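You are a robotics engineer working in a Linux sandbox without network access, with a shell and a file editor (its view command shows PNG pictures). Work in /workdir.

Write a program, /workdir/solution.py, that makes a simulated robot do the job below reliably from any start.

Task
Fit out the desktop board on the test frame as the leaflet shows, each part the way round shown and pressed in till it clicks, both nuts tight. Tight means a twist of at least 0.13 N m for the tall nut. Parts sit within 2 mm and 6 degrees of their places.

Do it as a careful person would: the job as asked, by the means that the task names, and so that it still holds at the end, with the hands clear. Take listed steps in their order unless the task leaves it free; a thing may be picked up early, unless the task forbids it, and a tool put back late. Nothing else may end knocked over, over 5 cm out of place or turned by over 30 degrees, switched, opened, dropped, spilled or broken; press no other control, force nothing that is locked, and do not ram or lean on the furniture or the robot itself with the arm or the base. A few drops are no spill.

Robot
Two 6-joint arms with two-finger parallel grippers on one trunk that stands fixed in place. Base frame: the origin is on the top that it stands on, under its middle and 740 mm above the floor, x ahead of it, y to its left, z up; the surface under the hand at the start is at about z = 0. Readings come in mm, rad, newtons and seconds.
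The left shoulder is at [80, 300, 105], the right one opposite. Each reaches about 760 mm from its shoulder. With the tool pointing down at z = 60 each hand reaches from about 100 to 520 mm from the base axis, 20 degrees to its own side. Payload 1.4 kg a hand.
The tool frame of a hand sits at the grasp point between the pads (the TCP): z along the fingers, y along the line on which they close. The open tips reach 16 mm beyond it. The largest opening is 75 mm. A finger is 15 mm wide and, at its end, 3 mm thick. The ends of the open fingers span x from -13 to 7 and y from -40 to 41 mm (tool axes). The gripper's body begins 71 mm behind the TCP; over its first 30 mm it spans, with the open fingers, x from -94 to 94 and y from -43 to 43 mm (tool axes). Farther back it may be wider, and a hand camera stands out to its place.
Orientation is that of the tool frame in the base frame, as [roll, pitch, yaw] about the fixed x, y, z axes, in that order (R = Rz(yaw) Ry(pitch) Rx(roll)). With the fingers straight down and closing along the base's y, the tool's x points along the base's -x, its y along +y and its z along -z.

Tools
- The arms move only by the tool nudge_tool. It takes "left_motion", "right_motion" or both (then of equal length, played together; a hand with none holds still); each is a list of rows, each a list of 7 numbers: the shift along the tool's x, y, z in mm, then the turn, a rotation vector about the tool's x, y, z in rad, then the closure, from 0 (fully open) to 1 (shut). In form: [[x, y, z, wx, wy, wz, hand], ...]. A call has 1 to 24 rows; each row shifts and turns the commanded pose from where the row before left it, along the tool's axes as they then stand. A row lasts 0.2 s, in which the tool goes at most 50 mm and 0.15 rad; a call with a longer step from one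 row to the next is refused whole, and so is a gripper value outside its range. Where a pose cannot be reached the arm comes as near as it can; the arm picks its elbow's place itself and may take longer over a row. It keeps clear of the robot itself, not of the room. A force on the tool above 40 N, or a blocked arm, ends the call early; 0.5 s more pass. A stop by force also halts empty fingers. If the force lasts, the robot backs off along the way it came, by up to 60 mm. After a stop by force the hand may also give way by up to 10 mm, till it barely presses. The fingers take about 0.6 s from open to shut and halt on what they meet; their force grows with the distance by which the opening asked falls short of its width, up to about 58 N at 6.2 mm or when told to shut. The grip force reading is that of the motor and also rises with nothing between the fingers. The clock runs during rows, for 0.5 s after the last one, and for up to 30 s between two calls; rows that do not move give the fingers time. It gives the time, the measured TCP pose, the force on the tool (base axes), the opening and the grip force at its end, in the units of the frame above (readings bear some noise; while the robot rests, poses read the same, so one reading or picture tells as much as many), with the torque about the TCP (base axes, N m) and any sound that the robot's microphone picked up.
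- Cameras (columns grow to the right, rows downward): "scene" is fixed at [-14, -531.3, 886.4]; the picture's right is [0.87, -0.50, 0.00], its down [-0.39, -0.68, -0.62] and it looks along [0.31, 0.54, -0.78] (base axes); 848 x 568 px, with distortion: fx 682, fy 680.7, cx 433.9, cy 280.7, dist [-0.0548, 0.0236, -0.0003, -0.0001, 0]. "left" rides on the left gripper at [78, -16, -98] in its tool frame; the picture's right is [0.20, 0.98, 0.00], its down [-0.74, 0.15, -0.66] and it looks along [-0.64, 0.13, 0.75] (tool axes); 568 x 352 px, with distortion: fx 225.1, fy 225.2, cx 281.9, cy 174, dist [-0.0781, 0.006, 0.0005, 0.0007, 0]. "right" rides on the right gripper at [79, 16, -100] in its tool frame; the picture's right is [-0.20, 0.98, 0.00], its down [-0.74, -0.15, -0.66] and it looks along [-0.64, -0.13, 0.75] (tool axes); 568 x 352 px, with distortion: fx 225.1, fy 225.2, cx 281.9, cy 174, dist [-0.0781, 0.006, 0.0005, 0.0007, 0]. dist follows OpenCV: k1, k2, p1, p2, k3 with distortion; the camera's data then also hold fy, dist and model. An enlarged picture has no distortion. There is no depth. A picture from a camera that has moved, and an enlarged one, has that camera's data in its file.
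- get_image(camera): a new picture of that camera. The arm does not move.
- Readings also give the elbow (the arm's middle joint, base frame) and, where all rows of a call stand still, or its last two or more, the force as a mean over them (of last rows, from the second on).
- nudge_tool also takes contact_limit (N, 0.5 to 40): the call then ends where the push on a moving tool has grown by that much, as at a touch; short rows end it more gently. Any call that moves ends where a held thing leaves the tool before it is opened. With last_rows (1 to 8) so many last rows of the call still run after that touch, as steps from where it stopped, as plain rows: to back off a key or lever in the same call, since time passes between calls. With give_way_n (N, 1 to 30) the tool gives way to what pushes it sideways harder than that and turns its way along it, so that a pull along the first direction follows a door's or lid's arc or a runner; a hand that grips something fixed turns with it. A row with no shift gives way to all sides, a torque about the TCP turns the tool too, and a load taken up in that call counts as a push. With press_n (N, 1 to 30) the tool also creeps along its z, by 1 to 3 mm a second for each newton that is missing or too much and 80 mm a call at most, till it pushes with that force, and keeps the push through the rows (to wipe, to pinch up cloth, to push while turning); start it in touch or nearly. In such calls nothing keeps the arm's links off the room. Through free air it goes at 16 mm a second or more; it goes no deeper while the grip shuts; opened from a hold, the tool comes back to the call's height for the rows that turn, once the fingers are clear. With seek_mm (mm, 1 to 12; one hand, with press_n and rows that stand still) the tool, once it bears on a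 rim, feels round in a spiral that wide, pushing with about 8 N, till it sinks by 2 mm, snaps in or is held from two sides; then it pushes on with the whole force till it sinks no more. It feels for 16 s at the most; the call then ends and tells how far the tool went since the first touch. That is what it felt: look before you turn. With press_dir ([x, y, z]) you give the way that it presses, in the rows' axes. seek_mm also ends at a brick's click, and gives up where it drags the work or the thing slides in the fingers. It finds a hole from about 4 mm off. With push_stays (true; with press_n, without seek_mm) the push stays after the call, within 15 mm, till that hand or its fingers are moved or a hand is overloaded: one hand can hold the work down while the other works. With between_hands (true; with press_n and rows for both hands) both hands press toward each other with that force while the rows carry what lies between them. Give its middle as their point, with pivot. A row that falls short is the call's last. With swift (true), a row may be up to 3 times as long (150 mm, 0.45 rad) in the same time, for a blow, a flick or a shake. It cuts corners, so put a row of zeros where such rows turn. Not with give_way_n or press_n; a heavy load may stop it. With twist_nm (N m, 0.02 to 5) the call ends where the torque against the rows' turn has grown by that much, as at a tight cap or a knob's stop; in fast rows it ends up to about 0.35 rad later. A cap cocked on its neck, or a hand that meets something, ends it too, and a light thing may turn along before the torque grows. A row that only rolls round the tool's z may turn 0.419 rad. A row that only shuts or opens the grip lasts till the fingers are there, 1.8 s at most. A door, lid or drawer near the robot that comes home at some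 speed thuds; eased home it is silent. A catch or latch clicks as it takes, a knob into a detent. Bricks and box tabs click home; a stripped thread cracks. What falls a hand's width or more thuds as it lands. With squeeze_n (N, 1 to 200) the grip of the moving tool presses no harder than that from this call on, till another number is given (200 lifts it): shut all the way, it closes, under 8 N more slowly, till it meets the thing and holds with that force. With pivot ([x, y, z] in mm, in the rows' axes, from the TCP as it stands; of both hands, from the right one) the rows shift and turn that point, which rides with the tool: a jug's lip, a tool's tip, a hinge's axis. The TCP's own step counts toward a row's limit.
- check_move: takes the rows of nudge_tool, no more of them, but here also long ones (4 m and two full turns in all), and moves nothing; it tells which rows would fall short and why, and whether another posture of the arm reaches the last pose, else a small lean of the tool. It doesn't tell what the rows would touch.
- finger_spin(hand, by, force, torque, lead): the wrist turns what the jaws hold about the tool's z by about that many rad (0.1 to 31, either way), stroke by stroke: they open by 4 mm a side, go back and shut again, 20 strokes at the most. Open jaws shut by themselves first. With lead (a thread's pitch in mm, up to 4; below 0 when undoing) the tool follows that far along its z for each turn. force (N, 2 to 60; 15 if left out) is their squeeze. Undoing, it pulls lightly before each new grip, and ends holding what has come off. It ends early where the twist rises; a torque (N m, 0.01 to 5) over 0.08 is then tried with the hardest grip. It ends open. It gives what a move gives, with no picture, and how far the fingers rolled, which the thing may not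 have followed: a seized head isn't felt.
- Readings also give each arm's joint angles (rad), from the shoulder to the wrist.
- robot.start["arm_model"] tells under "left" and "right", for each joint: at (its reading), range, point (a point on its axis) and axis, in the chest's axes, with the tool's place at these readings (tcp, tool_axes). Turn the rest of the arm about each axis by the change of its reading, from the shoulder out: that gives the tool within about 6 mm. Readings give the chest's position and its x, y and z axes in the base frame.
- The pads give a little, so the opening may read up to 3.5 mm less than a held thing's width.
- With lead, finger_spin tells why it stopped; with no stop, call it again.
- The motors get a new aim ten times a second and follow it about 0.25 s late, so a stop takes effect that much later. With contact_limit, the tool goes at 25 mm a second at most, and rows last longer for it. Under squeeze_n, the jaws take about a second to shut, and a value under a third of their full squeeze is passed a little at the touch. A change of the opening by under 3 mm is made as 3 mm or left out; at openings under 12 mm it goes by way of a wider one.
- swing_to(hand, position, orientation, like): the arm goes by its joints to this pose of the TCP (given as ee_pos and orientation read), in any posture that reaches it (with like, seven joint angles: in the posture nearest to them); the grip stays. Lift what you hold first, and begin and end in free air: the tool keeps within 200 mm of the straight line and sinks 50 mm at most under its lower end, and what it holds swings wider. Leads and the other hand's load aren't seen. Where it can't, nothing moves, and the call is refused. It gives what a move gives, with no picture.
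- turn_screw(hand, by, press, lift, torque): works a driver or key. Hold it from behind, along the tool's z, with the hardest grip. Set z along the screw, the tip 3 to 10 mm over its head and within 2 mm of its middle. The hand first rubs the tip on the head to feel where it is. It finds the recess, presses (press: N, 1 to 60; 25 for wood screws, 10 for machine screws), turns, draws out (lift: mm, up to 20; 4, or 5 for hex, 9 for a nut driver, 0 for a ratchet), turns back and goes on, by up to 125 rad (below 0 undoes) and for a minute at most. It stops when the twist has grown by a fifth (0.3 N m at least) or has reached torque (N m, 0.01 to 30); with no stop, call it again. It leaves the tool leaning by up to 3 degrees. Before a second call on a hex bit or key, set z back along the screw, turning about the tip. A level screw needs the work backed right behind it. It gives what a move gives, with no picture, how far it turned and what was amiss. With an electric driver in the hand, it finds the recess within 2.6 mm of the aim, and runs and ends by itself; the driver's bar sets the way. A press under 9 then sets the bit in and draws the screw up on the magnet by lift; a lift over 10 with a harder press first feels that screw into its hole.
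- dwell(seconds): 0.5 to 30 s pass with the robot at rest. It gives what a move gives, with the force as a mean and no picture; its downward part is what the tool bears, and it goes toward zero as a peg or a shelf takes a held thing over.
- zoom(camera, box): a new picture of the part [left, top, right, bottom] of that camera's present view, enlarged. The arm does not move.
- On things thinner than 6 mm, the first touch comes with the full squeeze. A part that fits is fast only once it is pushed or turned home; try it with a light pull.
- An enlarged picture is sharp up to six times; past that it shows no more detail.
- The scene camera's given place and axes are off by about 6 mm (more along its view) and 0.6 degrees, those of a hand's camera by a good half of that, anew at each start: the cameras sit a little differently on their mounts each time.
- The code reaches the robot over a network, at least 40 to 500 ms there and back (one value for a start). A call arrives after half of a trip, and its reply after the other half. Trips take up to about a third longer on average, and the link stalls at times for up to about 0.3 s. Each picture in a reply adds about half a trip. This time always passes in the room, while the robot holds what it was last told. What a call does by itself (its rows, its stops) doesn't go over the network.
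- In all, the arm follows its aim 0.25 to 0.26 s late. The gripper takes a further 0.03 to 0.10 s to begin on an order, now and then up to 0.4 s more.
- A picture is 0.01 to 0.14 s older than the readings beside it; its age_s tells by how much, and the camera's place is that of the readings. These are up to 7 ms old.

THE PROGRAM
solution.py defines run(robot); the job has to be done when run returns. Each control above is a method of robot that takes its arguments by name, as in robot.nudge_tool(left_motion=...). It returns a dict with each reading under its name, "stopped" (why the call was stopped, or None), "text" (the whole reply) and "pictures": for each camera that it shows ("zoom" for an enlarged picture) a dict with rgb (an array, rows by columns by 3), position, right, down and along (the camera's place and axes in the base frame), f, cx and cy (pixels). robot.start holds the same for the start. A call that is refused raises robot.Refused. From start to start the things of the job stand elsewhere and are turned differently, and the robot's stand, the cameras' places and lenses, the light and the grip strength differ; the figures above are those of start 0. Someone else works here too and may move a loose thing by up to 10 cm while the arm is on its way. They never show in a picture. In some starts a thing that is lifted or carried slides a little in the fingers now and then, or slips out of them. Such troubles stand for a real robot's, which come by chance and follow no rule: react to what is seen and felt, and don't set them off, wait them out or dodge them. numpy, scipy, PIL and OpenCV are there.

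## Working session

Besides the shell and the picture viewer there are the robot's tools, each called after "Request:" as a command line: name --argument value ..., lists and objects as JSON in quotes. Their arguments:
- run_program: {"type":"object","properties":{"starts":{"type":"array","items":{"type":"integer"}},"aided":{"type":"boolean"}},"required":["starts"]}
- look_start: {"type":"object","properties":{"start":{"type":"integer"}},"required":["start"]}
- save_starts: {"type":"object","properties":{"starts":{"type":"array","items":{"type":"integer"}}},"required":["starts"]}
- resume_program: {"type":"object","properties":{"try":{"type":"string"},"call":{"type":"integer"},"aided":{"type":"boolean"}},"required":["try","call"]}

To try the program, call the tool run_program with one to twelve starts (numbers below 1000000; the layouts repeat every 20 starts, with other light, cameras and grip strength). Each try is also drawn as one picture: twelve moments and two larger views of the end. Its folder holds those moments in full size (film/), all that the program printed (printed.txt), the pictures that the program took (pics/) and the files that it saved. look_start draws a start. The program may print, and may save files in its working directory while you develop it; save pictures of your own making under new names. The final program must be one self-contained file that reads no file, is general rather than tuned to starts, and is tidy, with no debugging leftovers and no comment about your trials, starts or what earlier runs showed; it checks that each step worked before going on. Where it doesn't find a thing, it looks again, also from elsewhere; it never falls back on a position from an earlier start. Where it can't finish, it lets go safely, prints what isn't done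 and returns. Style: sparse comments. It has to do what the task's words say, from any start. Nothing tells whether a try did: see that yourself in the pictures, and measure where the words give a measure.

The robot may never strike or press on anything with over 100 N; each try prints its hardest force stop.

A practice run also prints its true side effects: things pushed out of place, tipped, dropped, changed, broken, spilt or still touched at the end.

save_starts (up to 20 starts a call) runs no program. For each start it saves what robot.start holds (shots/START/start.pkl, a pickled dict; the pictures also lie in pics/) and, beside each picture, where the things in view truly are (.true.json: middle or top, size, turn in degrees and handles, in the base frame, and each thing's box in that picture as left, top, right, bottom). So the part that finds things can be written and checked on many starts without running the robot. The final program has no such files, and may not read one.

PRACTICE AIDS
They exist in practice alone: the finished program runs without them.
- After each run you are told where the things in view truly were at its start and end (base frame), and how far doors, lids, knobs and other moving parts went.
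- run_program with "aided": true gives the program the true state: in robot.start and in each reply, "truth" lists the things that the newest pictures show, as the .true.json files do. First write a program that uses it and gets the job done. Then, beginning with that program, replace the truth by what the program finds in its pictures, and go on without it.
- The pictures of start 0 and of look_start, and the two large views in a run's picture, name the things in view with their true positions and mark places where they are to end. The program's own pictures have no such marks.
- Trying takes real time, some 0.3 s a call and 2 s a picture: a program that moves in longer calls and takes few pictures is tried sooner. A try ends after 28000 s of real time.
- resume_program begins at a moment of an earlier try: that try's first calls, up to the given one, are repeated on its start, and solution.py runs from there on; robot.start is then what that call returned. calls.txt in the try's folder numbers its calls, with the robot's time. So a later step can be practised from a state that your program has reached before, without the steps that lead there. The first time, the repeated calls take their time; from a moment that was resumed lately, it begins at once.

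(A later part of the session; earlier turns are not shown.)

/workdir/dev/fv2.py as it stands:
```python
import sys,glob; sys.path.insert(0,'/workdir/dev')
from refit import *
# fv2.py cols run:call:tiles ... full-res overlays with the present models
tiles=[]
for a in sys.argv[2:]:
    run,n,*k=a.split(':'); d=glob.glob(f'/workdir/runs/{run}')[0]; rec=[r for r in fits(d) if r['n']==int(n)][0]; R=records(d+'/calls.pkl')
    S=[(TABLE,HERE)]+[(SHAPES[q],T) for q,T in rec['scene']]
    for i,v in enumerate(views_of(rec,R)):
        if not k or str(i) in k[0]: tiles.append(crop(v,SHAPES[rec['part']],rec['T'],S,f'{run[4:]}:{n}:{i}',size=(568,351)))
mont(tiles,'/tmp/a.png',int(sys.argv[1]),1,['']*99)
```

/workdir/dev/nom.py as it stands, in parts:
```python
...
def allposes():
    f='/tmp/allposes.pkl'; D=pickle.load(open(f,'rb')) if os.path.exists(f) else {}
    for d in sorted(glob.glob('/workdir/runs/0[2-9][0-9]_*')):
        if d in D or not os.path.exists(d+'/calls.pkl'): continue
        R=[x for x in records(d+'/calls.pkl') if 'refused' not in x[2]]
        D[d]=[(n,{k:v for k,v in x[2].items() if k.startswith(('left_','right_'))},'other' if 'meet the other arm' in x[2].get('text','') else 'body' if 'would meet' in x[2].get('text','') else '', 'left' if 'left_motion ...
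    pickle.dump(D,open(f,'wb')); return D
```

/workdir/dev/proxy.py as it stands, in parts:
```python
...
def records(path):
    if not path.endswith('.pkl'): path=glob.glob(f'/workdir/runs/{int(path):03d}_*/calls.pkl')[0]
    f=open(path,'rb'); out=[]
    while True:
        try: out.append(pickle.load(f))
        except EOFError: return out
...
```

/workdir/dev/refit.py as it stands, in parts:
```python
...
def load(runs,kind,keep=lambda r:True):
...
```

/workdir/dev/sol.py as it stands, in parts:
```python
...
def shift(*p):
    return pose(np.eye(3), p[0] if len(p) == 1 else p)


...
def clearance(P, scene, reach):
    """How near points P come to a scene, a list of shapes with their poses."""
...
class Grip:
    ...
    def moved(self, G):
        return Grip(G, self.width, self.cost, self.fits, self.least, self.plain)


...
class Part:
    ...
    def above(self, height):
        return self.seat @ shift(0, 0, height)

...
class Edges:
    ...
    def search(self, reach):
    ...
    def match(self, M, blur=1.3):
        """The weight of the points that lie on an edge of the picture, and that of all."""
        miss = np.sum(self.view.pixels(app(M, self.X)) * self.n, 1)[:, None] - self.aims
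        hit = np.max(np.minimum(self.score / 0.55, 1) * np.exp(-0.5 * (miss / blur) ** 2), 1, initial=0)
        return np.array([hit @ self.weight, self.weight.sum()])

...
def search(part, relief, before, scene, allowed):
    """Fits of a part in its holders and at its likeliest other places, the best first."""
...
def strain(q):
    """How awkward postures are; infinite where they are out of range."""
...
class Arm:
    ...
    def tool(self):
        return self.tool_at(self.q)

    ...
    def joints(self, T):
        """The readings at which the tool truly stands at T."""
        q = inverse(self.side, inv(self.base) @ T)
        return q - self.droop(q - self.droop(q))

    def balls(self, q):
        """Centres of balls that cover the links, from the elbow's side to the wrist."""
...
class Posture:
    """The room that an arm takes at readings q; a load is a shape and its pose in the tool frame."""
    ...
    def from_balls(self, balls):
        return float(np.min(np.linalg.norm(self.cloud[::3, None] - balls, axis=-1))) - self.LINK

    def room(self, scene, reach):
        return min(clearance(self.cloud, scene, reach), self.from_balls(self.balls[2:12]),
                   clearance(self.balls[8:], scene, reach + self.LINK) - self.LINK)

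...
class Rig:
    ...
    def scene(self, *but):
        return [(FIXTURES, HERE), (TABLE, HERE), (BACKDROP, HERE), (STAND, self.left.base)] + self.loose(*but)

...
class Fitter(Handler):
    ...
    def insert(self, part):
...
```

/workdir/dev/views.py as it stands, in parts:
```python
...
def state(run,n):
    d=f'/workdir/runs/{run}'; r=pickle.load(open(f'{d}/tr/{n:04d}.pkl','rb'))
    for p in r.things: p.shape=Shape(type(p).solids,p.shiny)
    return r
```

```bash
cd /workdir; python3 dev/lg.py 024_start2 966 1004 | cut -c1-230; python3 dev/lg.py 024_start6 375 510 | cut -c1-200; ls runs/024_start2/fits | awk -F_ '$1>965 && $1<1005' | tr '\n' ' '
```

```text
966 r jaws 25.0
971 e0.81 a0.79 c0.72 seat(0.1 0.2 0.2 0.0 -0.4 -0.9)
971 ## ok boot stick 0.3 0.2 0.4 k1
971 ## > beeper
976 inspect beeper e0.84 c0.73 t0.84 at (89.8 -273.5 -13.4) z (0.58 -0.81 0.01)
976 plan beeper 4.8 ['r tip(-1 2 5) z(-0.2 0.9 0.3) w10.8', 'l tip(1 -2 14) z(0.1 -0.5 -0.9) w12']
976 -- grasp beeper | r jaws 21.1 | e0.42 a0.64 c0.1
979 ## beeper: the beeper is not where it was
979 -- withdraw 
984 inspect beeper e0.84 c0.63 t0.84 at (90.5 -273.8 -14.9) z (0.58 -0.82 -0.01)
984 plan beeper 6.5 ['r tip(-1 2 5) z(-0.2 0.9 0.3) w10.8', 'l tip(1 -2 14) z(0.1 -0.5 -0.9) w12']
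984 -- grasp beeper | r jaws 21.1 | e0.24 a0.56 c0.0
987 ## beeper: the beeper is not where it was
987 -- withdraw 
992 inspect beeper e0.85 c0.60 t0.85 at (90.7 -273.9 -14.8) z (0.58 -0.82 -0.01)
992 plan beeper 8.6 ['r tip(-1 2 5) z(-0.2 0.9 0.3) w10.8', 'l tip(1 -2 14) z(0.1 -0.5 -0.9) w12']
992 -- grasp beeper | r jaws 21.1 | e0.62 a0.61 c0.0
995 ## beeper: the beeper is not where it was
995 -- withdraw 
1000 inspect beeper e0.86 c0.60 t0.86 at (90.1 -274.8 -15.0) z (0.58 -0.82 -0.01)
1000 plan beeper 10.5 ['r tip(-1 2 5) z(-0.2 0.9 0.3) w10.8', 'l tip(1 -2 14) z(0.1 -0.5 -0.9) w12']
1000 -- grasp beeper | r jaws 21.1 | e0.22 a0.61 c0.0
1003 ## beeper: the beeper is not where it was
1003 -- withdraw 
1004 ## FAILED the beeper could not be fitted
1004 -- withdraw 

376 r jaws 15.0 G54
377 r 24 {'twist_nm': 0.25} tip (9.2 20.7 45.6) F (3 5 6) open 14.5 G54 stopped in row 3 (right hand): the torque grew by the amount asked; the com 
378 r jaws 27.5
381 e0.82 a0.91 c0.58 seat(0.3 -0.4 0.3 0.0 0.3 0.3)
382 ## ok nut 0.5 0.3 0.3 k0 | ## > fan
387 inspect fan e0.89 c0.76 t0.89 at (103.4 346.3 -22.7) z (-0.01 -0.00 1.00)
387 plan fan 1.8 ['l tip(-2 0 7) z(-0.5 0.0 -0.9) w50']
387 -- grasp fan | l jaws 66.0 | e0.78 a0.90 c0.4 | e0.76 a0.89 c0.4 | l jaws 49.5 G10 | l jaws 49.0 G54 | e0.74 c0.5
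398 plan fan 0.5 ['l tip(-2 0 8) z(-0.5 0.0 -0.9) w50']
398 -- hover fan
400 e0.76 a0.00 c0.64 seat(-5.0 -1.5 30.5 -0.4 0.0 -0.7)
405 e0.82 a0.86 c0.76 seat(-3.7 -1.1 30.3 -0.2 -0.1 -0.7)
410 e0.74 a0.87 c0.69 seat(-0.3 0.7 4.7 0.1 0.5 -0.2)
415 e0.74 a0.88 c0.71 seat(1.3 0.7 7.0 0.1 0.2 0.3)
420 e0.75 a0.87 c0.70 seat(1.4 0.7 5.7 -0.2 -0.0 0.2)
425 e0.76 a0.88 c0.71 seat(1.0 0.2 10.0 0.1 -0.1 0.2)
430 e0.75 a0.87 c0.69 seat(0.8 -0.3 4.8 0.1 -0.1 0.0)
431 l 7 P6} tip (8.5 -21.7 47.7) F (5 -4 7) open 49.0 G53  
435 e0.73 a0.86 c0.70 seat(0.8 -1.1 4.2 -0.7 -0.3 -0.1)
440 e0.76 a0.86 c0.70 seat(1.9 -2.4 6.6 -0.8 -0.3 0.0)
445 e0.75 a0.87 c0.68 seat(-1.1 1.8 4.6 0.7 0.2 -0.3)
450 e0.73 a0.87 c0.69 seat(-0.0 -0.0 4.7 0.2 -0.0 -0.1)
451 l 7 P6} tip (7.6 -21.9 47.6) F (4 -4 7) open 49.0 G53  
455 e0.74 a0.87 c0.69 seat(0.3 -0.6 4.2 -0.6 -0.0 0.2)
460 e0.76 a0.86 c0.70 seat(0.6 -1.6 5.1 -0.6 -0.2 0.0)
465 e0.75 a0.87 c0.69 seat(-1.3 0.9 6.4 0.2 0.2 0.1)
470 e0.74 a0.87 c0.71 seat(0.2 -1.2 6.4 0.2 0.2 0.1)
475 e0.75 a0.85 c0.69 seat(-0.1 -0.5 5.1 0.2 -0.0 -0.3)
476 l 7 P6} tip (6.8 -23.1 47.3) F (4 -4 7) open 49.0 G53  
480 e0.73 a0.87 c0.70 seat(0.5 -1.6 4.1 -0.9 -0.1 -0.5)
485 e0.75 a0.87 c0.70 seat(1.7 -1.5 6.2 -0.6 -0.3 -0.3)
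490 e0.73 a0.86 c0.70 seat(-0.2 1.4 5.6 0.4 0.1 -0.2)
495 e0.74 a0.86 c0.71 seat(0.2 -0.7 6.0 0.4 0.0 0.2)
500 e0.73 a0.87 c0.69 seat(-0.4 -0.5 4.6 0.1 -0.1 0.2)
501 l 7 P6} tip (6.7 -22.9 47.6) F (4 -4 7) open 49.0 G53  
505 e0.72 a0.87 c0.69 seat(0.1 -1.3 4.1 -0.7 -0.1 0.0)
506 ## fan: the fan does not enter its socket
506 -- withdraw 
507 e0.77 a0.00 c0.70 seat(0.2 -1.2 6.4 -0.7 0.0 0.1)
507 plan fan 0.5 ['l tip(-0 -3 7) z(0.0 -0.5 -0.9) w50']
507 -- hover fan
510 e0.76 a0.00 c0.62 seat(-1.2 -0.6 27.5 0.2 -0.2 0.2)
0971_boot.jpg 0976_ibeep.jpg 0979_beep.jpg 0984_ibeep.jpg 0987_beep.jpg 0992_ibeep.jpg 0995_beep.jpg 1000_ibeep.jpg 1003_beep.jpg 
```

```bash
cd /workdir; python3 dev/fv2.py 2 024_start2:976:01 024_start2:979:0 024_start2:995:0 024_start6:435:13 && ls -la /tmp/a.png
```

```text
-rw-r--r-- 1 agent agent 1188724 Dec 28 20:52 /tmp/a.png
```

View /tmp/a.png

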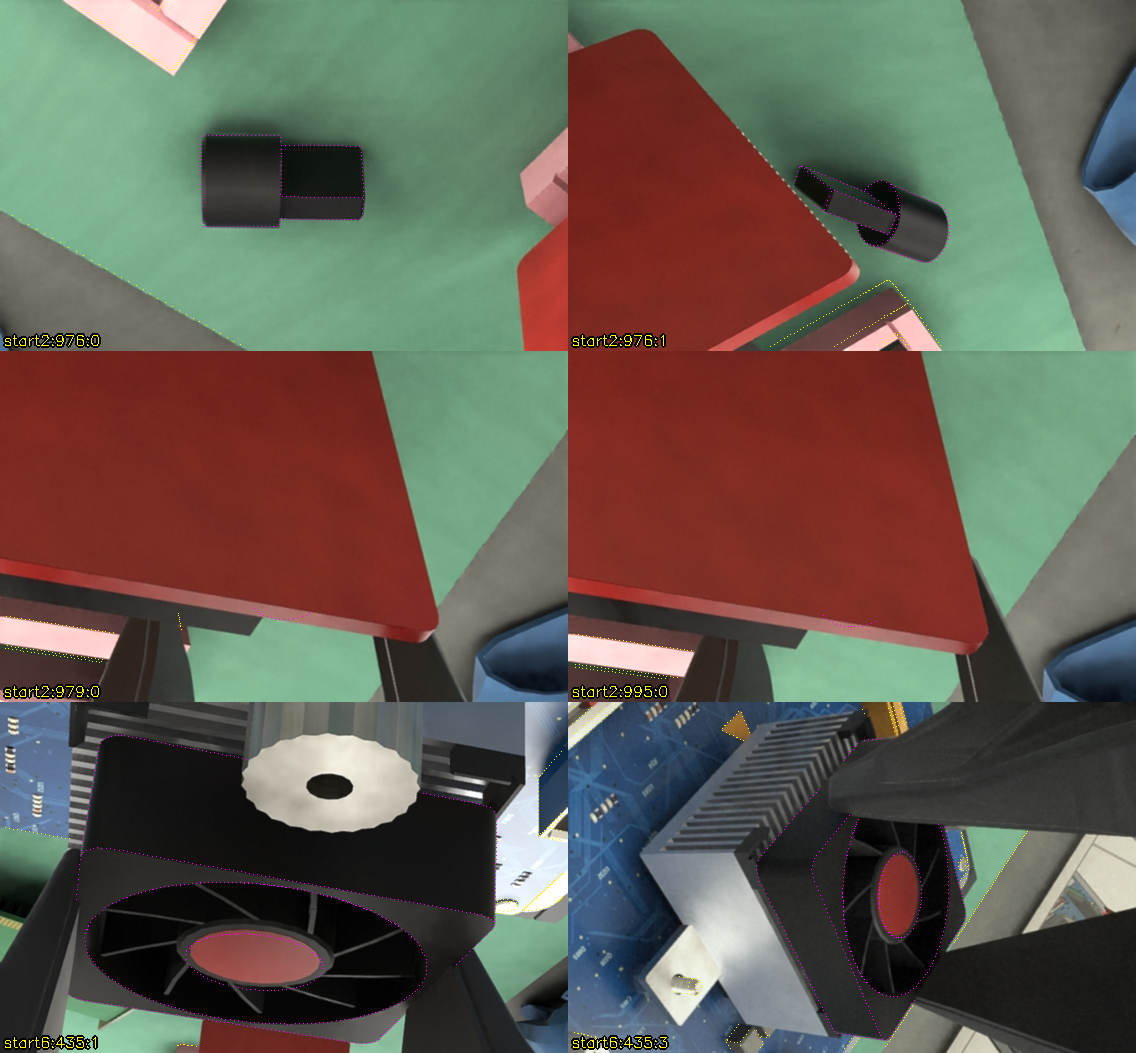

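```bash
cd /workdir; ls runs/024_start6 | head -20; grep -i -E "cooler|fan" runs/024_start6/*.txt | grep -v log.txt | grep -v brief | head -5 | cut -c1-400; grep -E "ok cooler" runs/024_*/log.txt | cut -c1-100; for s in 2 3 5 7 8 9 11 16 19; do awk '/> fan/{f=1} /ok fan/{f=0} f' runs/024_start$s/log.txt | grep -E "seat|press_n" | sed -E 's/tip\([^)]*\) z.*//; s/sight e[^s]*//; s/\[[0-9]+ [0-9]+s\]//; s/nudge_ [0-9]+ //; s/tip \(.*F//; s/open.*G[0-9]+//' | awk '/press_n/{print prev, "=>", $0; getline; print "      ", $0} {prev=$0}' | cut -c1-150 | sed "s/^/$s /" | grep -E "'press_n': 6" ; done
```

```text
brief.txt
calls.pkl
calls.txt
cp
film
film.png
first.pkl
fits
fits.pkl
log.txt
pics
printed.txt
solution.py
tr
runs/024_start6/printed.txt:calls 1267 t 2143 cpu 280 undone ['nut', 'fan']
runs/024_start11/log.txt:[188 298s] ## ok cooler 0.5 0.2 0.1 k0 119s
runs/024_start16/log.txt:[156 223s] ## ok cooler 0.9 0.2 0.1 k0 56s
runs/024_start19/log.txt:[201 318s] ## ok cooler 0.1 0.2 0.3 k0 63s
runs/024_start2/log.txt:[161 277s] ## ok cooler 0.8 0.2 0.3 k0 80s
runs/024_start3/log.txt:[230 375s] ## ok cooler 0.4 -0.6 0.0 k0 58s
runs/024_start5/log.txt:[246 465s] ## ok cooler 0.7 -0.6 0.0 k0 63s
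runs/024_start6/log.txt:[172 312s] ## ok cooler 1.0 0.1 0.1 k0 88s
runs/024_start7/log.txt:[277 516s] ## ok cooler 0.5 0.2 0.0 k0 69s
runs/024_start8/log.txt:[177 268s] ## ok cooler 1.0 0.2 0.2 k0 48s
runs/024_start9/log.txt:[153 292s] ## ok cooler 0.8 0.2 0.2 k0 85s
2    seat(0.1 0.7 8.2 0.0 0.1 -0.0)  =>    l {'press_n': 6}  (4 -4 6)   
3    seat(-0.3 0.1 5.8 0.0 0.1 0.0)  =>    l {'press_n': 6}  (2 -1 5)   
5    seat(0.5 -0.2 6.3 -0.2 0.3 -0.1)  =>    l {'press_n': 6}  (3 -3 5)   
7    seat(-0.0 0.5 7.8 -0.3 0.1 0.0)  =>    l {'press_n': 6}  (2 -1 6)   
8    seat(0.1 -0.6 7.7 -0.0 -0.1 -0.1)  =>    l {'press_n': 6}  (4 -3 6)   
9    seat(0.2 0.0 7.3 0.4 0.1 0.3)  =>    r {'press_n': 6}  (1 0 6)   
11    seat(0.6 0.0 6.4 -0.0 0.1 -0.2)  =>    l {'press_n': 6}  (3 -3 6)   
16    seat(-0.3 0.3 5.1 -0.1 0.1 0.2)  =>    l {'press_n': 6}  (4 -6 6)   
19    seat(0.7 0.2 7.4 0.0 -0.1 0.1)  =>    l {'press_n': 6}  (4 -3 6)   
19    seat(-0.0 -0.4 7.5 -0.0 0.2 -0.1)  =>    l {'press_n': 6}  (3 -3 6)   
```

```bash
cd /workdir; python3 dev/lg.py 024_start19 833 936 | cut -c1-200 | head -40; python3 dev/lg.py 024_start19 1244 1330 | cut -c1-200; python3 - <<'E'
import json,glob
for t in json.load(open(glob.glob('/workdir/shots/19/**/*scene*.true.json',recursive=True)[0])):
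    if isinstance(t,dict) and any(k in t.get('name','') for k in('beep','graph','speak','board')): print(t)
E
```

```text
835 inspect beeper e0.46 c0.48 t0.44 at (-117.3 -213.0 -1.5) z (-0.07 -0.13 -0.99)
835 -- look_near beeper | spot beep(-104 -206 -16)+3
848 inspect beeper e0.40 c0.47 t0.37 at (-104.5 -207.7 -11.5) z (-0.91 -0.39 -0.16)
852 inspect beeper e0.45 c0.51 t0.45 at (-116.2 -214.0 -9.6) z (-0.41 -0.16 -0.90)
856 inspect beeper e0.46 c0.51 t0.46 at (-116.2 -213.2 -9.9) z (-0.37 -0.20 -0.91)
860 inspect beeper e0.41 c0.53 t0.41 at (-118.4 -214.4 -8.1) z (-0.04 -0.12 -0.99)
860 -- look_everywhere 
920 spot nut(-12 -232 -22)+3 beep(-119 -214 -1)+3 grap(-84 -140 -5)+3 test(59 -244 -21)+1
924 inspect beeper e0.55 c0.52 t0.55 at (-119.8 -215.2 -1.0) z (-0.04 0.04 -1.00)
928 inspect beeper e0.48 c0.52 t0.48 at (-119.1 -215.5 -5.7) z (0.01 -0.03 -1.00)
932 inspect beeper e0.48 c0.51 t0.48 at (-118.0 -214.8 -0.7) z (-0.04 -0.03 -1.00)
936 inspect beeper e0.43 c0.59 t0.43 at (-117.0 -212.8 -10.3) z (-0.24 -0.20 -0.95)
936 ## beeper: the beeper is not to be found
936 -- withdraw  | -- look_near beeper

1244 inspect beeper e0.45 c0.41 t0.38 at (-117.4 -214.1 -8.5) z (-0.24 -0.18 -0.95)
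1244 ## beeper: the beeper is not to be found
1244 -- withdraw 
1244 ## FAILED the beeper could not be fitted
1244 -- withdraw  | ## > graphics card
1249 inspect graphics card e0.84 c0.45 t0.75 at (-83.8 -140.6 -3.9) z (0.21 -0.98 0.06)
1249 plan graphics card 4.1 ['l tip(-26 -6 30) z(0.3 -1.0 0.0) w60', 'r tip(2 -5 41) z(0.3 0.0 -1.0) w11.5']
1249 -- grasp graphics card | l jaws 74.7 | e0.90 a0.85 c0.6 | e0.91 a0.87 c0.5 | l jaws 60.0 G8 | l jaws 59.4 G57 | e0.93 c0.5
1260 plan graphics card 2.8 ['l tip(-25 -8 30) z(0.3 -1.0 -0.0) w60', 'r tip(2 -5 41) z(0.3 0.0 -1.0) w11.5']
1260 -- hand_over graphics card | r jaws 24.9 | e0.81 c0.6 | e0.83 c0.7 | r jaws 11.1 G60 | l jaws 73.2 | e0.75 c0.5
1273 plan graphics card -0.0 ['r tip(2 -5 40) z(0.3 -0.0 -1.0) w11.5']
1273 -- hover graphics card
1276 e0.82 a0.00 c0.61 seat(-0.6 -0.5 29.5 -0.1 0.4 0.0)
1281 e0.83 a0.74 c0.65 seat(-1.3 -1.5 27.8 0.2 0.7 0.1)
1281 ## graphics card: the graphics card has shifted in the fingers
1281 -- withdraw 
1282 e0.84 a0.00 c0.60 seat(-1.3 -1.7 27.8 0.1 0.7 0.1)
1282 plan graphics card 4.6 ['r tip(1 -5 40) z(0.3 0.0 -1.0) w11.5', 'l tip(-10 -5 29) z(-0.3 0.0 1.0) w11.5', 'r tip(4 -5 42) z(0.5 0.0 -0.9) w11.5']
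1282 -- hand_over graphics card | l jaws 23.1 | e0.61 c0.4 | e0.65 c0.4 | l jaws 11.7 G60 | r jaws 25.2 | e0.56 c0.4
1296 plan graphics card 2.7 ['l tip(-12 -6 29) z(-0.2 -0.0 1.0) w11.5', 'r tip(4 -5 42) z(0.5 0.0 -0.9) w11.5']
1296 -- hand_over graphics card | r jaws 25.2 | e0.72 c0.5 | e0.70 c0.5 | r jaws 11.1 G60 | l jaws 25.2 | e0.64 c0.6
1310 plan graphics card 0.1 ['r tip(4 -5 41) z(0.5 -0.0 -0.9) w11.5']
1310 -- hover graphics card
1310 ## graphics card: no free way for the left arm
1310 -- withdraw  | e0.66 c0.6
1311 plan graphics card 0.1 ['r tip(4 -5 41) z(0.5 -0.0 -0.9) w11.5']
1311 -- hover graphics card
1311 ## graphics card: no free way for the left arm
1311 -- withdraw  | e0.66 c0.6
1312 plan graphics card 0.1 ['r tip(4 -5 41) z(0.5 -0.0 -0.9) w11.5']
1312 -- hover graphics card
1312 ## graphics card: no free way for the left arm
1312 -- withdraw 
1312 ## FAILED the graphics card could not be fitted
1312 -- withdraw  | -- lay_down graphics card
1312 plan graphics card 2.3 ['r tip(4 -5 42) z(0.5 0.0 -0.9) w11.5']
1314 ## > test card | e0.61 c0.4 | -- lay_down graphics card
1315 plan graphics card 2.3 ['r tip(4 -5 42) z(0.5 0.0 -0.9) w11.5']
1316 ## test card: an arm is in the way
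1316 -- withdraw  | e0.61 c0.4 | -- lay_down graphics card
1318 plan graphics card 2.3 ['r tip(4 -5 42) z(0.5 0.0 -0.9) w11.5']
1319 ## test card: an arm is in the way
1319 -- withdraw  | e0.62 c0.4 | -- lay_down graphics card
1321 plan graphics card 2.3 ['r tip(4 -5 42) z(0.5 0.0 -0.9) w11.5']
1322 ## test card: an arm is in the way
1322 -- withdraw  | e0.66 c0.4 | -- lay_down graphics card
1324 plan graphics card 2.3 ['r tip(4 -5 42) z(0.5 0.0 -0.9) w11.5']
1326 -- let_go graphics card | r jaws 27.3
```

```bash
cd /workdir; python3 dev/fv2.py 2 024_start19:924:01 024_start19:1249:01 && cat > /tmp/t3.py <<'E'
import sys; sys.path.insert(0,'/workdir/dev')
from views import *
import json,glob
f=glob.glob('/workdir/shots/19/**/*scene*.true.json',recursive=True)[0]; d=json.load(open(f))
d=d if isinstance(d,list) else d.get('things',d)
for t in (d if isinstance(d,list) else d.items()): 
    s=str(t)
    if any(k in s for k in('beep','graph','speak','board')): print(s[:260])
E
python3 /tmp/t3.py
```

```text
{'name': 'graphics card', 'centre': [278.0, -173.0, 20.0], 'size': [17.0, 141.0, 68.0], 'yaw': -69.0, 'tilt': 74, 'foot_top_z': [-1.0, 41.0]}
```

View /tmp/a.png

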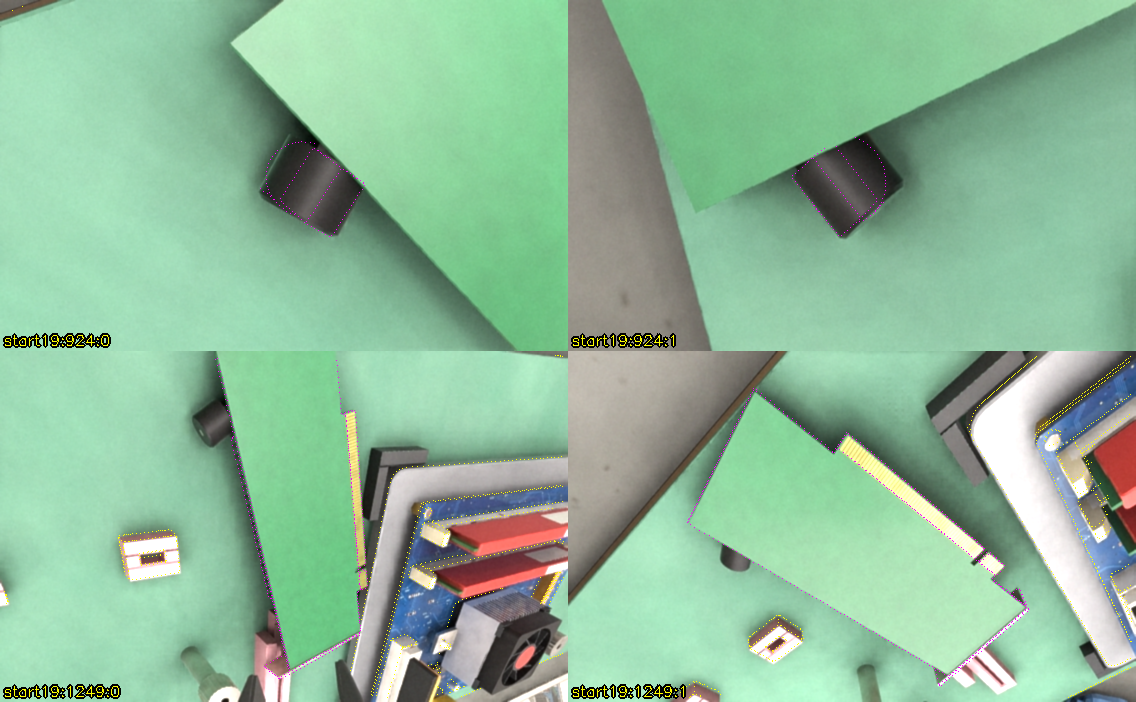

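```bash
cd /workdir; (python3 dev/at.py 024_start19 1281; python3 dev/at.py 024_start7 110; python3 dev/at.py 024_start16 810 977) > /tmp/o1 2>&1 & (python3 dev/at.py 024_start5 461 1083 1244; python3 dev/at.py 024_start8 767 ) > /tmp/o2 2>&1; wait; cat /tmp/o1 /tmp/o2; cat /tmp/t2.py | head -30
```

```text
024_start19 1281 the graphics card has shifted in the fingers
024_start7 110 the processor has shifted in the fingers
024_start16 810 the power module has shifted in the fingers
024_start16 977 the beeper is not seen in the hand
024_start5 461 no hand can pick the nut up
024_start5 934 the boot stick has shifted in the fingers
024_start5 994 the boot stick has shifted in the fingers
024_start5 1083 the boot stick has to be gripped anew
024_start5 1244 the right arm cannot go straight there
024_start8 767 the right arm fell short
import sys; sys.path.insert(0,'/workdir/dev')
from views import *
def detail(r,arm,q):
    P=r.posture(arm,q); O=r.posture(arm.other); sc=r.scene()
    links=np.min(np.linalg.norm(P.balls[:, None] - O.balls, axis=-1)) - 2 * P.LINK
    return f'scene{clearance(P.cloud,sc,30):.0f} self{P.from_balls(P.balls[2:12]):.0f} balls{clearance(P.balls[8:],sc,80)-42:.0f} links{links-10:.0f} fb{P.from_balls(O.balls)-10:.0f},{O.from_balls(P.balls)-10:.0f} hands{clearance(P.cloud,O.shapes,30):.0f} z{P.cloud[:,2].min():.0f}'
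if __name__=='__main__':
  for run,n in (('024_start2',906),('024_start2',1047),('024_start6',189),('024_start6',1175),('024_start9',170),('024_start5',872)):
    r=state(run,n); name,q,goal=r.last_route; arm=getattr(r,name)
    print(run,n,name,'q',q,'goal',goal,'other',arm.other.q,'load',arm.load and arm.load.name,arm.other.load and arm.other.load.name)
    print('   start',detail(r,arm,q)); print('   goal ',detail(r,arm,goal),strain(goal),arm.tool_at(goal)[:3,3],arm.tool_at(goal)[:3,2], 'other',arm.other.tool[:3,3],arm.other.tool[:3,2])
```

```bash
cd /workdir; cat > /tmp/t4.py <<'E'
import sys; sys.path.insert(0,'/workdir/dev')
from views import *
for run,n in (('024_start19',1281),('024_start7',110),('024_start16',810),('024_start5',934),('024_start5',994),('024_start5',1083)):
    r=state(run,n); p=r.current; arm=p.holder
    if arm is None: print(run,n,'not held'); continue
    for S in p.twins[:2]:
        g=p.grip.moved(S@p.grip.G); tool=p.above(p.drop)@g.G
        q=arm.joints(np.array([tool,tool@shift(0,0,-STANDOFF),shift(0,0,LIFT)@tool]))
        sc=r.scene(p)
        P=Posture(arm,q[0],g.width)
        print(run,n,p.name,arm.name,'lean %.2f'%np.arccos(-tool[2,2]),'strain',strain(q),'q',q[0],'room %.1f %.1f'%(P.room(sc,5),Posture(arm,q[0],g.width+6).room(sc,5)),'self %.0f'%P.from_balls(P.balls[2:12]),[ '%.1f'%clearance(P.cloud,[s],9) for s in sc if clearance(P.cloud,[s],9)<9])
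E
python3 /tmp/t4.py; python3 dev/lg.py 024_start5 881 1170 | cut -c1-190
```

```text
024_start19 1281 graphics card right lean 0.26 strain [0.28 0.92  inf] q [0.92 0.78 0.85 1.29 1.81 0.85] room 5.0 5.0 self 98 []
024_start7 110 processor right lean 0.01 strain [0.   0.02 0.02] q [0.59 0.57 1.38 1.17 1.56 0.65] room -0.4 -0.1 self 108 ['-0.4']
024_start16 810 power module left lean 0.23 strain [0.85 1.63  inf] q [ 1.18  0.88  0.81  1.33  1.8  -1.96] room 5.0 4.0 self 88 ['6.7']
024_start5 934 boot stick right lean 0.26 strain [0.3 0.9 inf] q [ 0.7   0.81  0.83  1.29  1.34 -0.88] room 5.0 5.0 self 100 []
024_start5 934 boot stick right lean 0.26 strain [inf inf inf] q [0.73  nan  nan  nan  nan 2.27] room 5.0 5.0 self nan []
024_start5 994 boot stick right lean 0.25 strain [0.37 1.07  inf] q [ 0.71  0.83  0.81  1.31  1.34 -0.9 ] room 5.0 5.0 self 99 []
024_start5 994 boot stick right lean 0.25 strain [inf inf inf] q [0.72 1.06 0.36 1.84 1.73 2.25] room 5.0 5.0 self 63 []
024_start5 1083 not held

881 r jaws 22.9
881 ## power module: no free way for the right arm
881 -- withdraw 
881 ## FAILED the power module could not be fitted
881 -- withdraw  | -- lay_down power module
881 plan power module 2.5 ['l tip(0 4 8) z(0.0 1.0 -0.3) w52', 'r tip(2 0 20) z(0.3 0.0 -1.0) w10.6']
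883 -- let_go power module | l jaws 68.0 | ## > boot stick
890 inspect boot stick e0.79 c0.85 t0.79 at (-70.3 -314.7 -20.6) z (-0.00 -0.00 1.00)
890 plan boot stick 1.0 ['r tip(-0 -2 31) z(-0.0 -0.3 -1.0) w9']
890 -- grasp boot stick | r jaws 25.9 | e0.68 a0.91 c0.8 | e0.62 a0.92 c0.7 | r jaws 8.1 G57 | e0.70 c0.6
899 plan boot stick 4.8 ['r tip(-0 -1 31) z(0.0 -0.2 -1.0) w9', 'l tip(0 -1 22) z(0.0 -0.3 1.0) w9', 'r tip(0 2 31) z(0.0 0.3 -1.0) w9']
899 -- hand_over boot stick | l jaws 20.8 | e0.62 c0.6 | e0.63 c0.5 | l jaws 8.2 G57 | r jaws 22.0 | e0.58 c0.3
912 plan boot stick 2.6 ['l tip(-0 -1 22) z(-0.0 -0.3 1.0) w9', 'r tip(0 2 31) z(0.0 0.3 -1.0) w9']
912 -- hand_over boot stick | r jaws 22.0 | e0.74 c0.5 | e0.68 c0.5 | r jaws 8.1 G57 | l jaws 22.0 | e0.87 c0.6
926 plan boot stick -0.0 ['r tip(0 1 32) z(0.0 0.3 -1.0) w9']
926 -- hover boot stick
929 e0.65 a0.00 c0.65 seat(-2.3 0.8 34.3 0.4 -0.2 0.2)
934 e0.73 a0.80 c0.72 seat(-2.2 0.1 32.5 0.7 -0.0 1.0)
934 ## boot stick: the boot stick has shifted in the fingers
934 -- withdraw 
935 e0.63 a0.00 c0.66 seat(-2.1 0.0 32.5 0.5 -0.1 0.9)
935 plan boot stick 4.8 ['r tip(1 0 33) z(-0.0 0.3 -1.0) w9', 'l tip(0 -1 22) z(0.0 -0.3 1.0) w9', 'r tip(0 2 31) z(0.0 0.3 -1.0) w9']
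935 -- hand_over boot stick | l jaws 22.0 | e0.66 c0.5 | e0.61 c0.4 | l jaws 8.1 G57 | r jaws 22.0 | e0.63 c0.3
949 plan boot stick 2.6 ['l tip(-0 -2 22) z(-0.0 -0.3 1.0) w9', 'r tip(0 2 31) z(0.0 0.3 -1.0) w9']
949 -- hand_over boot stick | r jaws 22.0 | e0.76 c0.4 | e0.68 c0.4 | r jaws 8.1 G57 | l jaws 22.0 | e0.67 c0.6
963 plan boot stick 4.8 ['r tip(1 1 30) z(-0.0 0.3 -1.0) w9', 'l tip(0 -1 22) z(0.0 -0.3 1.0) w9', 'r tip(0 2 31) z(0.0 0.3 -1.0) w9']
963 -- hand_over boot stick | l jaws 22.0 | e0.61 c0.5 | e0.62 c0.4 | l jaws 8.1 G57 | r jaws 22.0 | e0.62 c0.3
977 plan boot stick 2.6 ['l tip(-0 -2 22) z(-0.0 -0.2 1.0) w9', 'r tip(0 2 31) z(0.0 0.3 -1.0) w9']
977 -- hand_over boot stick | r jaws 22.0 | e0.77 c0.5 | e0.70 c0.4 | r jaws 8.1 G57 | l jaws 22.0 | e0.71 c0.6
991 plan boot stick -0.1 ['r tip(1 2 32) z(0.0 0.3 -1.0) w9']
991 -- hover boot stick
994 e0.63 a0.00 c0.67 seat(-2.4 4.0 34.4 2.1 -0.5 -1.2)
994 ## boot stick: the boot stick has shifted in the fingers
994 -- withdraw 
995 e0.64 a0.00 c0.66 seat(-2.4 3.9 34.5 2.1 -0.5 -1.4)
995 plan boot stick 4.8 ['r tip(0 2 31) z(-0.0 0.2 -1.0) w9', 'l tip(0 -1 22) z(0.0 -0.3 1.0) w9', 'r tip(0 2 31) z(0.0 0.3 -1.0) w9']
995 -- hand_over boot stick | l jaws 22.0 | e0.66 c0.6 | e0.62 c0.4 | l jaws 8.1 G57 | r jaws 22.0 | e0.62 c0.3
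1008 plan boot stick 2.6 ['l tip(-0 -0 23) z(0.0 -0.3 1.0) w9', 'r tip(0 2 31) z(0.0 0.3 -1.0) w9']
1008 -- hand_over boot stick | r jaws 22.0 | e0.79 c0.4 | e0.70 c0.4 | r jaws 8.1 G57 | l jaws 22.0 | e0.67 c0.6
1022 plan boot stick 4.7 ['r tip(1 1 32) z(-0.0 0.3 -1.0) w9', 'l tip(0 -1 22) z(0.0 -0.3 1.0) w9', 'r tip(0 2 31) z(0.0 0.3 -1.0) w9']
1022 -- hand_over boot stick | l jaws 22.0 | e0.68 c0.5 | e0.60 c0.4 | l jaws 8.1 G57 | r jaws 22.0 | e0.67 c0.3
1036 plan boot stick 2.6 ['l tip(-0 0 22) z(-0.0 -0.3 1.0) w9', 'r tip(0 2 31) z(0.0 0.3 -1.0) w9']
1036 -- hand_over boot stick | r jaws 22.0 | e0.79 c0.4 | e0.72 c0.4 | r jaws 8.1 G57 | l jaws 22.0 | e0.66 c0.6
1050 plan boot stick 4.7 ['r tip(1 1 31) z(-0.0 0.3 -1.0) w9', 'l tip(0 -1 22) z(0.0 -0.3 1.0) w9', 'r tip(0 2 31) z(0.0 0.3 -1.0) w9']
1050 -- hand_over boot stick | l jaws 22.0 | e0.68 c0.5 | e0.64 c0.4 | l jaws 8.1 G57 | r jaws 22.0 | e0.66 c0.4
1064 plan boot stick 2.6 ['l tip(-0 2 23) z(-0.0 -0.3 1.0) w9', 'r tip(0 2 31) z(0.0 0.3 -1.0) w9']
1064 -- hand_over boot stick | r jaws 22.0 | e0.78 c0.4 | e0.72 c0.4 | r jaws 8.1 G57 | l jaws 22.0 | e0.66 c0.6 | -- lay_down boot stick
1078 plan boot stick 1.7 ['r tip(-4 0 32) z(-0.5 0.0 -0.9) w18']
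1081 -- let_go boot stick | r jaws 25.0
1083 ## boot stick: the boot stick has to be gripped anew
1083 -- withdraw 
1088 inspect boot stick e0.44 c0.75 t0.44 at (-53.4 -200.0 -20.3) z (-0.89 0.42 0.18)
1088 -- look_near boot stick | spot boot(-53 -201 -17)+3
1100 inspect boot stick e0.75 c0.81 t0.75 at (-52.7 -201.2 -17.3) z (-0.86 0.51 0.00)
1100 plan boot stick 3.5 ['r tip(4 0 18) z(1.0 0.0 0.0) w18', 'l tip(0 -2 31) z(0.0 -0.3 -1.0) w9']
1100 -- grasp boot stick | r jaws 34.1 | e0.73 a0.93 c0.8 | e0.74 a0.91 c0.8 | r jaws 17.6 G9 | r jaws 17.2 G57 | e0.78 c0.7
1110 plan boot stick 2.4 ['r tip(4 0 18) z(1.0 -0.0 0.0) w18', 'l tip(0 -2 31) z(0.0 -0.3 -1.0) w9']
1110 -- hand_over boot stick | l jaws 22.0 | e0.85 c0.6 | e0.82 c0.6 | l jaws 8.1 G56 | r jaws 30.9 | e0.90 c0.5
1123 plan boot stick -0.4 ['l tip(-0 -1 31) z(0.0 -0.3 -1.0) w9']
1123 -- hover boot stick
1126 e0.72 a0.00 c0.64 seat(2.4 3.0 34.4 3.5 -1.0 0.7)
1131 e0.80 a0.77 c0.72 seat(2.0 2.4 34.4 0.1 -1.7 0.2)
1136 e0.80 a0.74 c0.59 seat(-2.0 -0.9 11.0 0.1 0.6 -0.2)
1141 e0.79 a0.75 c0.61 seat(-0.6 -2.1 12.7 -0.3 0.1 -0.2)
1146 e0.78 a0.75 c0.60 seat(-1.0 -0.5 11.3 0.1 0.2 -0.1)
1151 e0.82 a0.75 c0.63 seat(-0.3 -1.1 12.9 -0.0 0.1 0.2)
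1156 e0.77 a0.76 c0.60 seat(-1.3 -0.3 11.3 -0.1 0.3 0.2)
1161 e0.80 a0.76 c0.62 seat(-0.0 0.1 11.8 0.0 -0.1 0.1)
1162 l 10 P6} tip (67.3 -37.7 38.7) F (6 -4 6) open 8.1 G57  
1166 e0.77 a0.76 c0.63 seat(-0.1 -0.1 5.8 -0.4 -0.5 0.1)
1167 l 8 P14} tip (66.8 -38.2 33.1) F (2 -1 12) open 8.1 G57  {'heard': 'snap'}
1168 l 6 P1} tip (67.3 -38.2 34.7) F (-4 3 4) open 8.1 G58  
1168 -- let_go boot stick | l jaws 25.0
```

```bash
cd /workdir; python3 dev/lg.py 024_start5 1225 1256 | cut -c1-190;  python3 dev/lg.py 024_start5 443 480 | cut -c1-190; python3 dev/lg.py 024_start8 755 770 | cut -c1-190; python3 dev/lg.py 024_start16 955 1000 | cut -c1-190; python3 - <<'E'
import sys; sys.path.insert(0,'/workdir/dev')
from views import *
R=records('/workdir/runs/024_start8/calls.pkl'); print(R[767][2]['text'][:600])
r=state('024_start8',767); n,q,path=r.last_play; print(n,q,path[-1],getattr(r,n).q,len(path))
r=state('024_start5',1244); print(r.right.q)
E
```

```text
1225 e0.76 c0.6 | r jaws 11.4 G57 | l jaws 23.7 | e0.59 c0.4
1230 plan beeper -0.0 ['r tip(2 -3 15) z(0.1 -0.3 -1.0) w12']
1230 -- hover beeper
1234 e0.71 a0.00 c0.43 seat(-0.3 0.8 33.7 0.1 0.1 -1.0)
1239 e0.75 a0.76 c0.59 seat(-2.3 -0.3 29.7 0.1 -0.2 -0.3)
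1244 e0.61 a0.75 c0.62 seat(0.0 1.3 10.2 6.9 1.0 -1.2)
1244 ## beeper: the right arm cannot go straight there
1244 -- withdraw 
1246 e0.60 a0.00 c0.42 seat(1.0 1.4 39.5 6.8 0.3 -1.4)
1246 plan beeper 4.9 ['r tip(-2 4 18) z(-0.1 0.1 -1.0) w12', 'l tip(-1 -1 8) z(-0.2 -0.1 1.0) w10.8', 'r tip(0 -1 13) z(0.1 -0.2 -1.0) w12']
1246 -- hand_over beeper | l jaws 23.7 | e0.67 c0.4 | e0.64 c0.5

443 ## ok nut 0.3 -0.1 0.2 k0 | ## > nut
448 inspect nut e0.48 c0.57 t0.48 at (-145.7 151.7 -19.1) z (-0.49 0.87 0.07)
452 inspect nut e0.44 c0.58 t0.44 at (-59.7 112.9 1.5) z (-0.96 -0.07 -0.27)
456 inspect nut e0.63 c0.53 t0.61 at (-137.5 322.3 -26.7) z (-0.01 1.00 0.03)
461 inspect nut e0.39 c0.54 t0.39 at (-95.9 -81.6 -4.4) z (0.05 -1.00 -0.06)
461 plan nut inf None | -- move_aside nut
461 ## nut: no hand can pick the nut up
461 -- withdraw 
466 inspect nut e0.54 c0.58 t0.21 at (-133.8 325.0 -36.2) z (-0.08 0.97 0.21)
466 -- look_near nut | spot nut(-144 152 -20)+3
479 inspect nut e0.88 c0.64 t0.88 at (-144.9 150.8 -16.4) z (-0.59 0.80 -0.14)
479 plan nut 2.7 ['r tip(2 -2 14) z(0.6 -0.6 0.5) w11', 'l tip(0 0 31) z(0.0 0.0 -1.0) w17.8']
479 -- grasp nut

757 e0.78 c0.5 | e0.80 c0.5 | l jaws 51.4 G10 | l jaws 51.1 G51 | r jaws 51.1 | e0.88 c0.5
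766 plan power module 1.6 ['l tip(0 6 12) z(-0.0 0.7 0.7) w52', 'r tip(0 0 20) z(0.0 0.0 -1.0) w10.6']
766 -- hand_over power module
767 ## power module: the right arm fell short
767 -- withdraw  | e0.83 c0.6
768 plan power module 1.6 ['l tip(0 5 16) z(-0.0 0.5 0.9) w52', 'r tip(0 0 20) z(0.0 0.0 -1.0) w10.6']
768 -- hand_over power module

955 l jaws 11.3 G54 | e0.80 c0.6 | -- lay_down beeper
957 plan beeper 3.3 ['l tip(0 -2 5) z(0.0 -1.0 0.3) w10.8', 'r tip(0 1 13) z(0.0 0.3 -1.0) w12']
959 -- let_go beeper | l jaws 28.5
965 inspect beeper e0.86 c0.59 t0.86 at (65.4 218.6 -14.8) z (0.50 0.87 -0.00)
965 plan beeper 3.7 ['l tip(-1 -2 6) z(-0.2 -0.8 0.5) w10.8', 'r tip(0 0 13) z(0.0 0.0 -1.0) w12']
965 -- grasp beeper | l jaws 20.3 | e0.89 c0.6 | e0.92 c0.6 | l jaws 0.0 G38 | e0.03 c0.0 | e0.34 c0.5
977 ## beeper: the beeper is not seen in the hand
977 -- withdraw  | l jaws 10.1 | -- look_near beeper | spot beep(48 262 -15)+3
992 inspect beeper e0.91 c0.75 t0.91 at (46.9 261.3 -14.8) z (0.74 0.67 -0.01)
992 plan beeper 3.2 ['l tip(-2 -2 5) z(-0.7 -0.7 0.3) w10.8', 'r tip(0 0 13) z(0.0 0.0 -1.0) w12']
992 -- grasp beeper | l jaws 26.9 | e0.91 a0.80 c0.7 | e0.88 a0.74 c0.6 | l jaws 10.9 G54
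t: 1184.1
left_ee_pos: [260.7, 50.8, 223.8]
left_orientation: [-2.072, 0.077, -2.133]
left_force: [0.1, 1.4, 0.0]
left_ft_torque: [-0.05, -0.02, 0.0]
left_opening: 51.1
left_gripper_force: 51.2
left_joint angles: [0.96, -0.667, 0.0, 2.349, 0.431, 1.953, 1.705]
left_elbow: [-21.9, 417.1, 312.1]
right_ee_pos: [200.7, -206.4, 413.3]
right_orientation: [1.798, 1.351, 2.305]
right_force: [-0.5, 0.3, -0.8]
right_ft_torque: [0.12, 0.01, 0.12]
right_opening: 51.1
right_gripper_force: 0.1
right_joint angles: [1.136, -0.976, 0.0, 1.759, 0.848, 2.194, 0.25]
right_elbow: [-23.9, -480.0, 253.2]
right hand 
right [ 1.4  -0.49  2.45 -0.17  2.37  0.7 ] [-0.45  0.05  1.25  1.45  1.57  0.  ] [ 1.14 -0.98  1.76  0.85  2.2   0.25] 23
[0.65 0.88 0.81 1.32 1.28 1.89]
```

```bash
cd /workdir; python3 - <<'E'
import sys; sys.path.insert(0,'/workdir/dev')
from views import *
import re,collections
R=records('/workdir/runs/024_start8/calls.pkl'); print(R[767][2]['text'][570:])
C=collections.Counter()
for d in glob.glob('/workdir/runs/024_*'):
    for n,(name,k,rep) in enumerate(records(d+'/calls.pkl')):
        t=rep.get('text','')
        if name=='nudge_tool':
            for l in t.split('\n'):
                if not re.match(r'(t|left_[a-z_ ]+|right_[a-z_ ]+|chest [a-z]+):',l): C[re.sub(r'-?[\d.]+','#',l)[:230]]+=1
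for k,v in C.most_common(30): print(v,k)
# trust before successful grasps
T=collections.defaultdict(list)
for d in glob.glob('/workdir/runs/024_*'):
    best=0
    for l in open(d+'/log.txt'):
        m=re.search(r'inspect (\w+).* t([\d.]+) at',l)
        if m: best=max(best,float(m[2])); nm=m[1]
        if 'look_' in l or '## >' in l: best=0
        if '-- grasp' in l and best: T[nm].append(best); best=0
for k,v in T.items(): print(k,sorted(v)[:6])
E
```

```text
.9, -480.0, 253.2]
right hand out of reach, approached as far as the arm can: row 8 (row 8: the arm can't take that pose from this posture; short by 25.0 mm and 0.035 rad)
right joints allow a turn about the tool's z of: [0.0, 0.0]
chest position: [-0.1, -0.1, 105.1]
chest axes: [[1.0, 0.0, 0.0], [0.0, 1.0, 0.0], [0.0, 0.0, 1.0]]
3797 right joints allow a turn about the tool's z of: [#, #]
2818 left joints allow a turn about the tool's z of: [#, #]
685 stops so far: #, the hardest at # N
74 heard: snap
28 stopped in row # (right hand): the torque grew by the amount asked; the commanded pose is now the measured one
8 stopped in row # (left hand): the torque grew by the amount asked; the commanded pose is now the measured one
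7 right hand out of reach, approached as far as the arm can: row # (row #: the arm would meet the other arm; short by # mm and # rad)
5 left hand out of reach, approached as far as the arm can: row # (row #: the arm would meet the other arm; short by # mm and # rad)
5 right hand out of reach, approached as far as the arm can: row # (row #: the arm would meet the robot's body; short by # mm and # rad)
3 
3 stopped in row # (right hand): the force on the tool passed its limit at # N (the readings are from after the stop); the commanded pose is now the measured one
3 left hand out of reach, approached as far as the arm can: row # (row #: the arm would meet the robot's body; short by # mm and # rad)
2 right hand out of reach, approached as far as the arm can: row # (row #: joint # at its end (# is at the shoulder); short by # mm and # rad)
1 stopped in row # (left hand): the held thing left the tool; the commanded pose is now the measured one
1 right hand out of reach, approached as far as the arm can: row # (row #: the arm can't take that pose from this posture; short by # mm and # rad)
1 the right forearm leant on something, up to # N
1 heard: thud
1 stopped in row # (right hand): the held thing left the tool; the commanded pose is now the measured one
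processor [0.76, 0.77, 0.77, 0.79, 0.79, 0.8]
graphics [0.75, 0.77, 0.79, 0.81, 0.83, 0.84]
cooler [0.8, 0.83, 0.83, 0.84, 0.85, 0.85]
nut [0.64, 0.69, 0.72, 0.73, 0.73, 0.79]
fan [0.84, 0.87, 0.87, 0.88, 0.89, 0.89]
memory [0.65, 0.69, 0.7, 0.73, 0.73, 0.74]
power [0.77, 0.83, 0.84, 0.85, 0.86, 0.87]
boot [0.7, 0.71, 0.75, 0.75, 0.76, 0.77]
beeper [0.78, 0.78, 0.79, 0.8, 0.81, 0.82]
test [0.67, 0.75, 0.82, 0.83, 0.83, 0.86]
```

```bash
cd /workdir; python3 - <<'E'
import sys; sys.path.insert(0,'/workdir/dev')
from views import *
import re,collections
for d in sorted(glob.glob('/workdir/runs/024_*')):
    for n,(name,k,rep) in enumerate(records(d+'/calls.pkl')):
        t=rep.get('text','')
        for l in t.split('\n'):
            if re.search('leant|at its end|force on the tool|thud|left the tool',l): print(d[-8:],n,l[:170], rep['right_joint angles'] if 'right' in l else rep['left_joint angles'], [x for x in rep if not x.startswith(('left_','right_','chest'))] if 'leant' in l else '')
E
```

```text
_start11 860 stopped in row 3 (right hand): the force on the tool passed its limit at 40 N (the readings are from after the stop); the commanded pose is now the measured one [0.794, 0.391, 0.0, 1.604, 1.164, 1.538, -0.757] 
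_start16 359 stopped in row 6 (left hand): the held thing left the tool; the commanded pose is now the measured one [0.19, -0.044, 0.0, 1.913, 1.012, 1.068, 0.209] 
4_start7 173 heard: thud [-0.45, 0.056, 0.0, 1.246, 1.445, 1.562, -0.002] 
4_start7 173 stopped in row 9 (right hand): the held thing left the tool; the commanded pose is now the measured one [1.185, -0.421, 0.0, 2.068, 0.627, 1.738, -0.545] 
4_start7 718 right hand out of reach, approached as far as the arm can: row 19 (row 19: joint 4 at its end (1 is at the shoulder); short by 9.0 mm and 0.052 rad) [0.771, -0.812, 0.0, 1.491, 1.309, 0.681, -0.67] 
4_start7 719 right hand out of reach, approached as far as the arm can: row 1 (row 1: joint 4 at its end (1 is at the shoulder); short by 18.0 mm and 0.122 rad) [0.77, -0.819, 0.0, 1.492, 1.309, 0.66, -0.679] 
4_start7 882 stopped in row 3 (right hand): the force on the tool passed its limit at 42 N (the readings are from after the stop); the commanded pose is now the measured one [0.756, 0.194, 0.0, 1.861, 1.108, 1.56, -0.747] 
4_start9 667 stopped in row 3 (right hand): the force on the tool passed its limit at 40 N (the readings are from after the stop); the commanded pose is now the measured one [0.618, 0.138, 0.0, 1.899, 1.098, 1.58, -1.019] 
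4_start9 982 the right forearm leant on something, up to 7 N [0.466, 0.74, 0.0, 0.888, 1.489, 1.534, 0.974] ['stopped', 'text', 't', "left joints allow a turn about the tool's z of", 'the right forearm leant on something, up to 7 N', 'stops so far', 'pictures']
```

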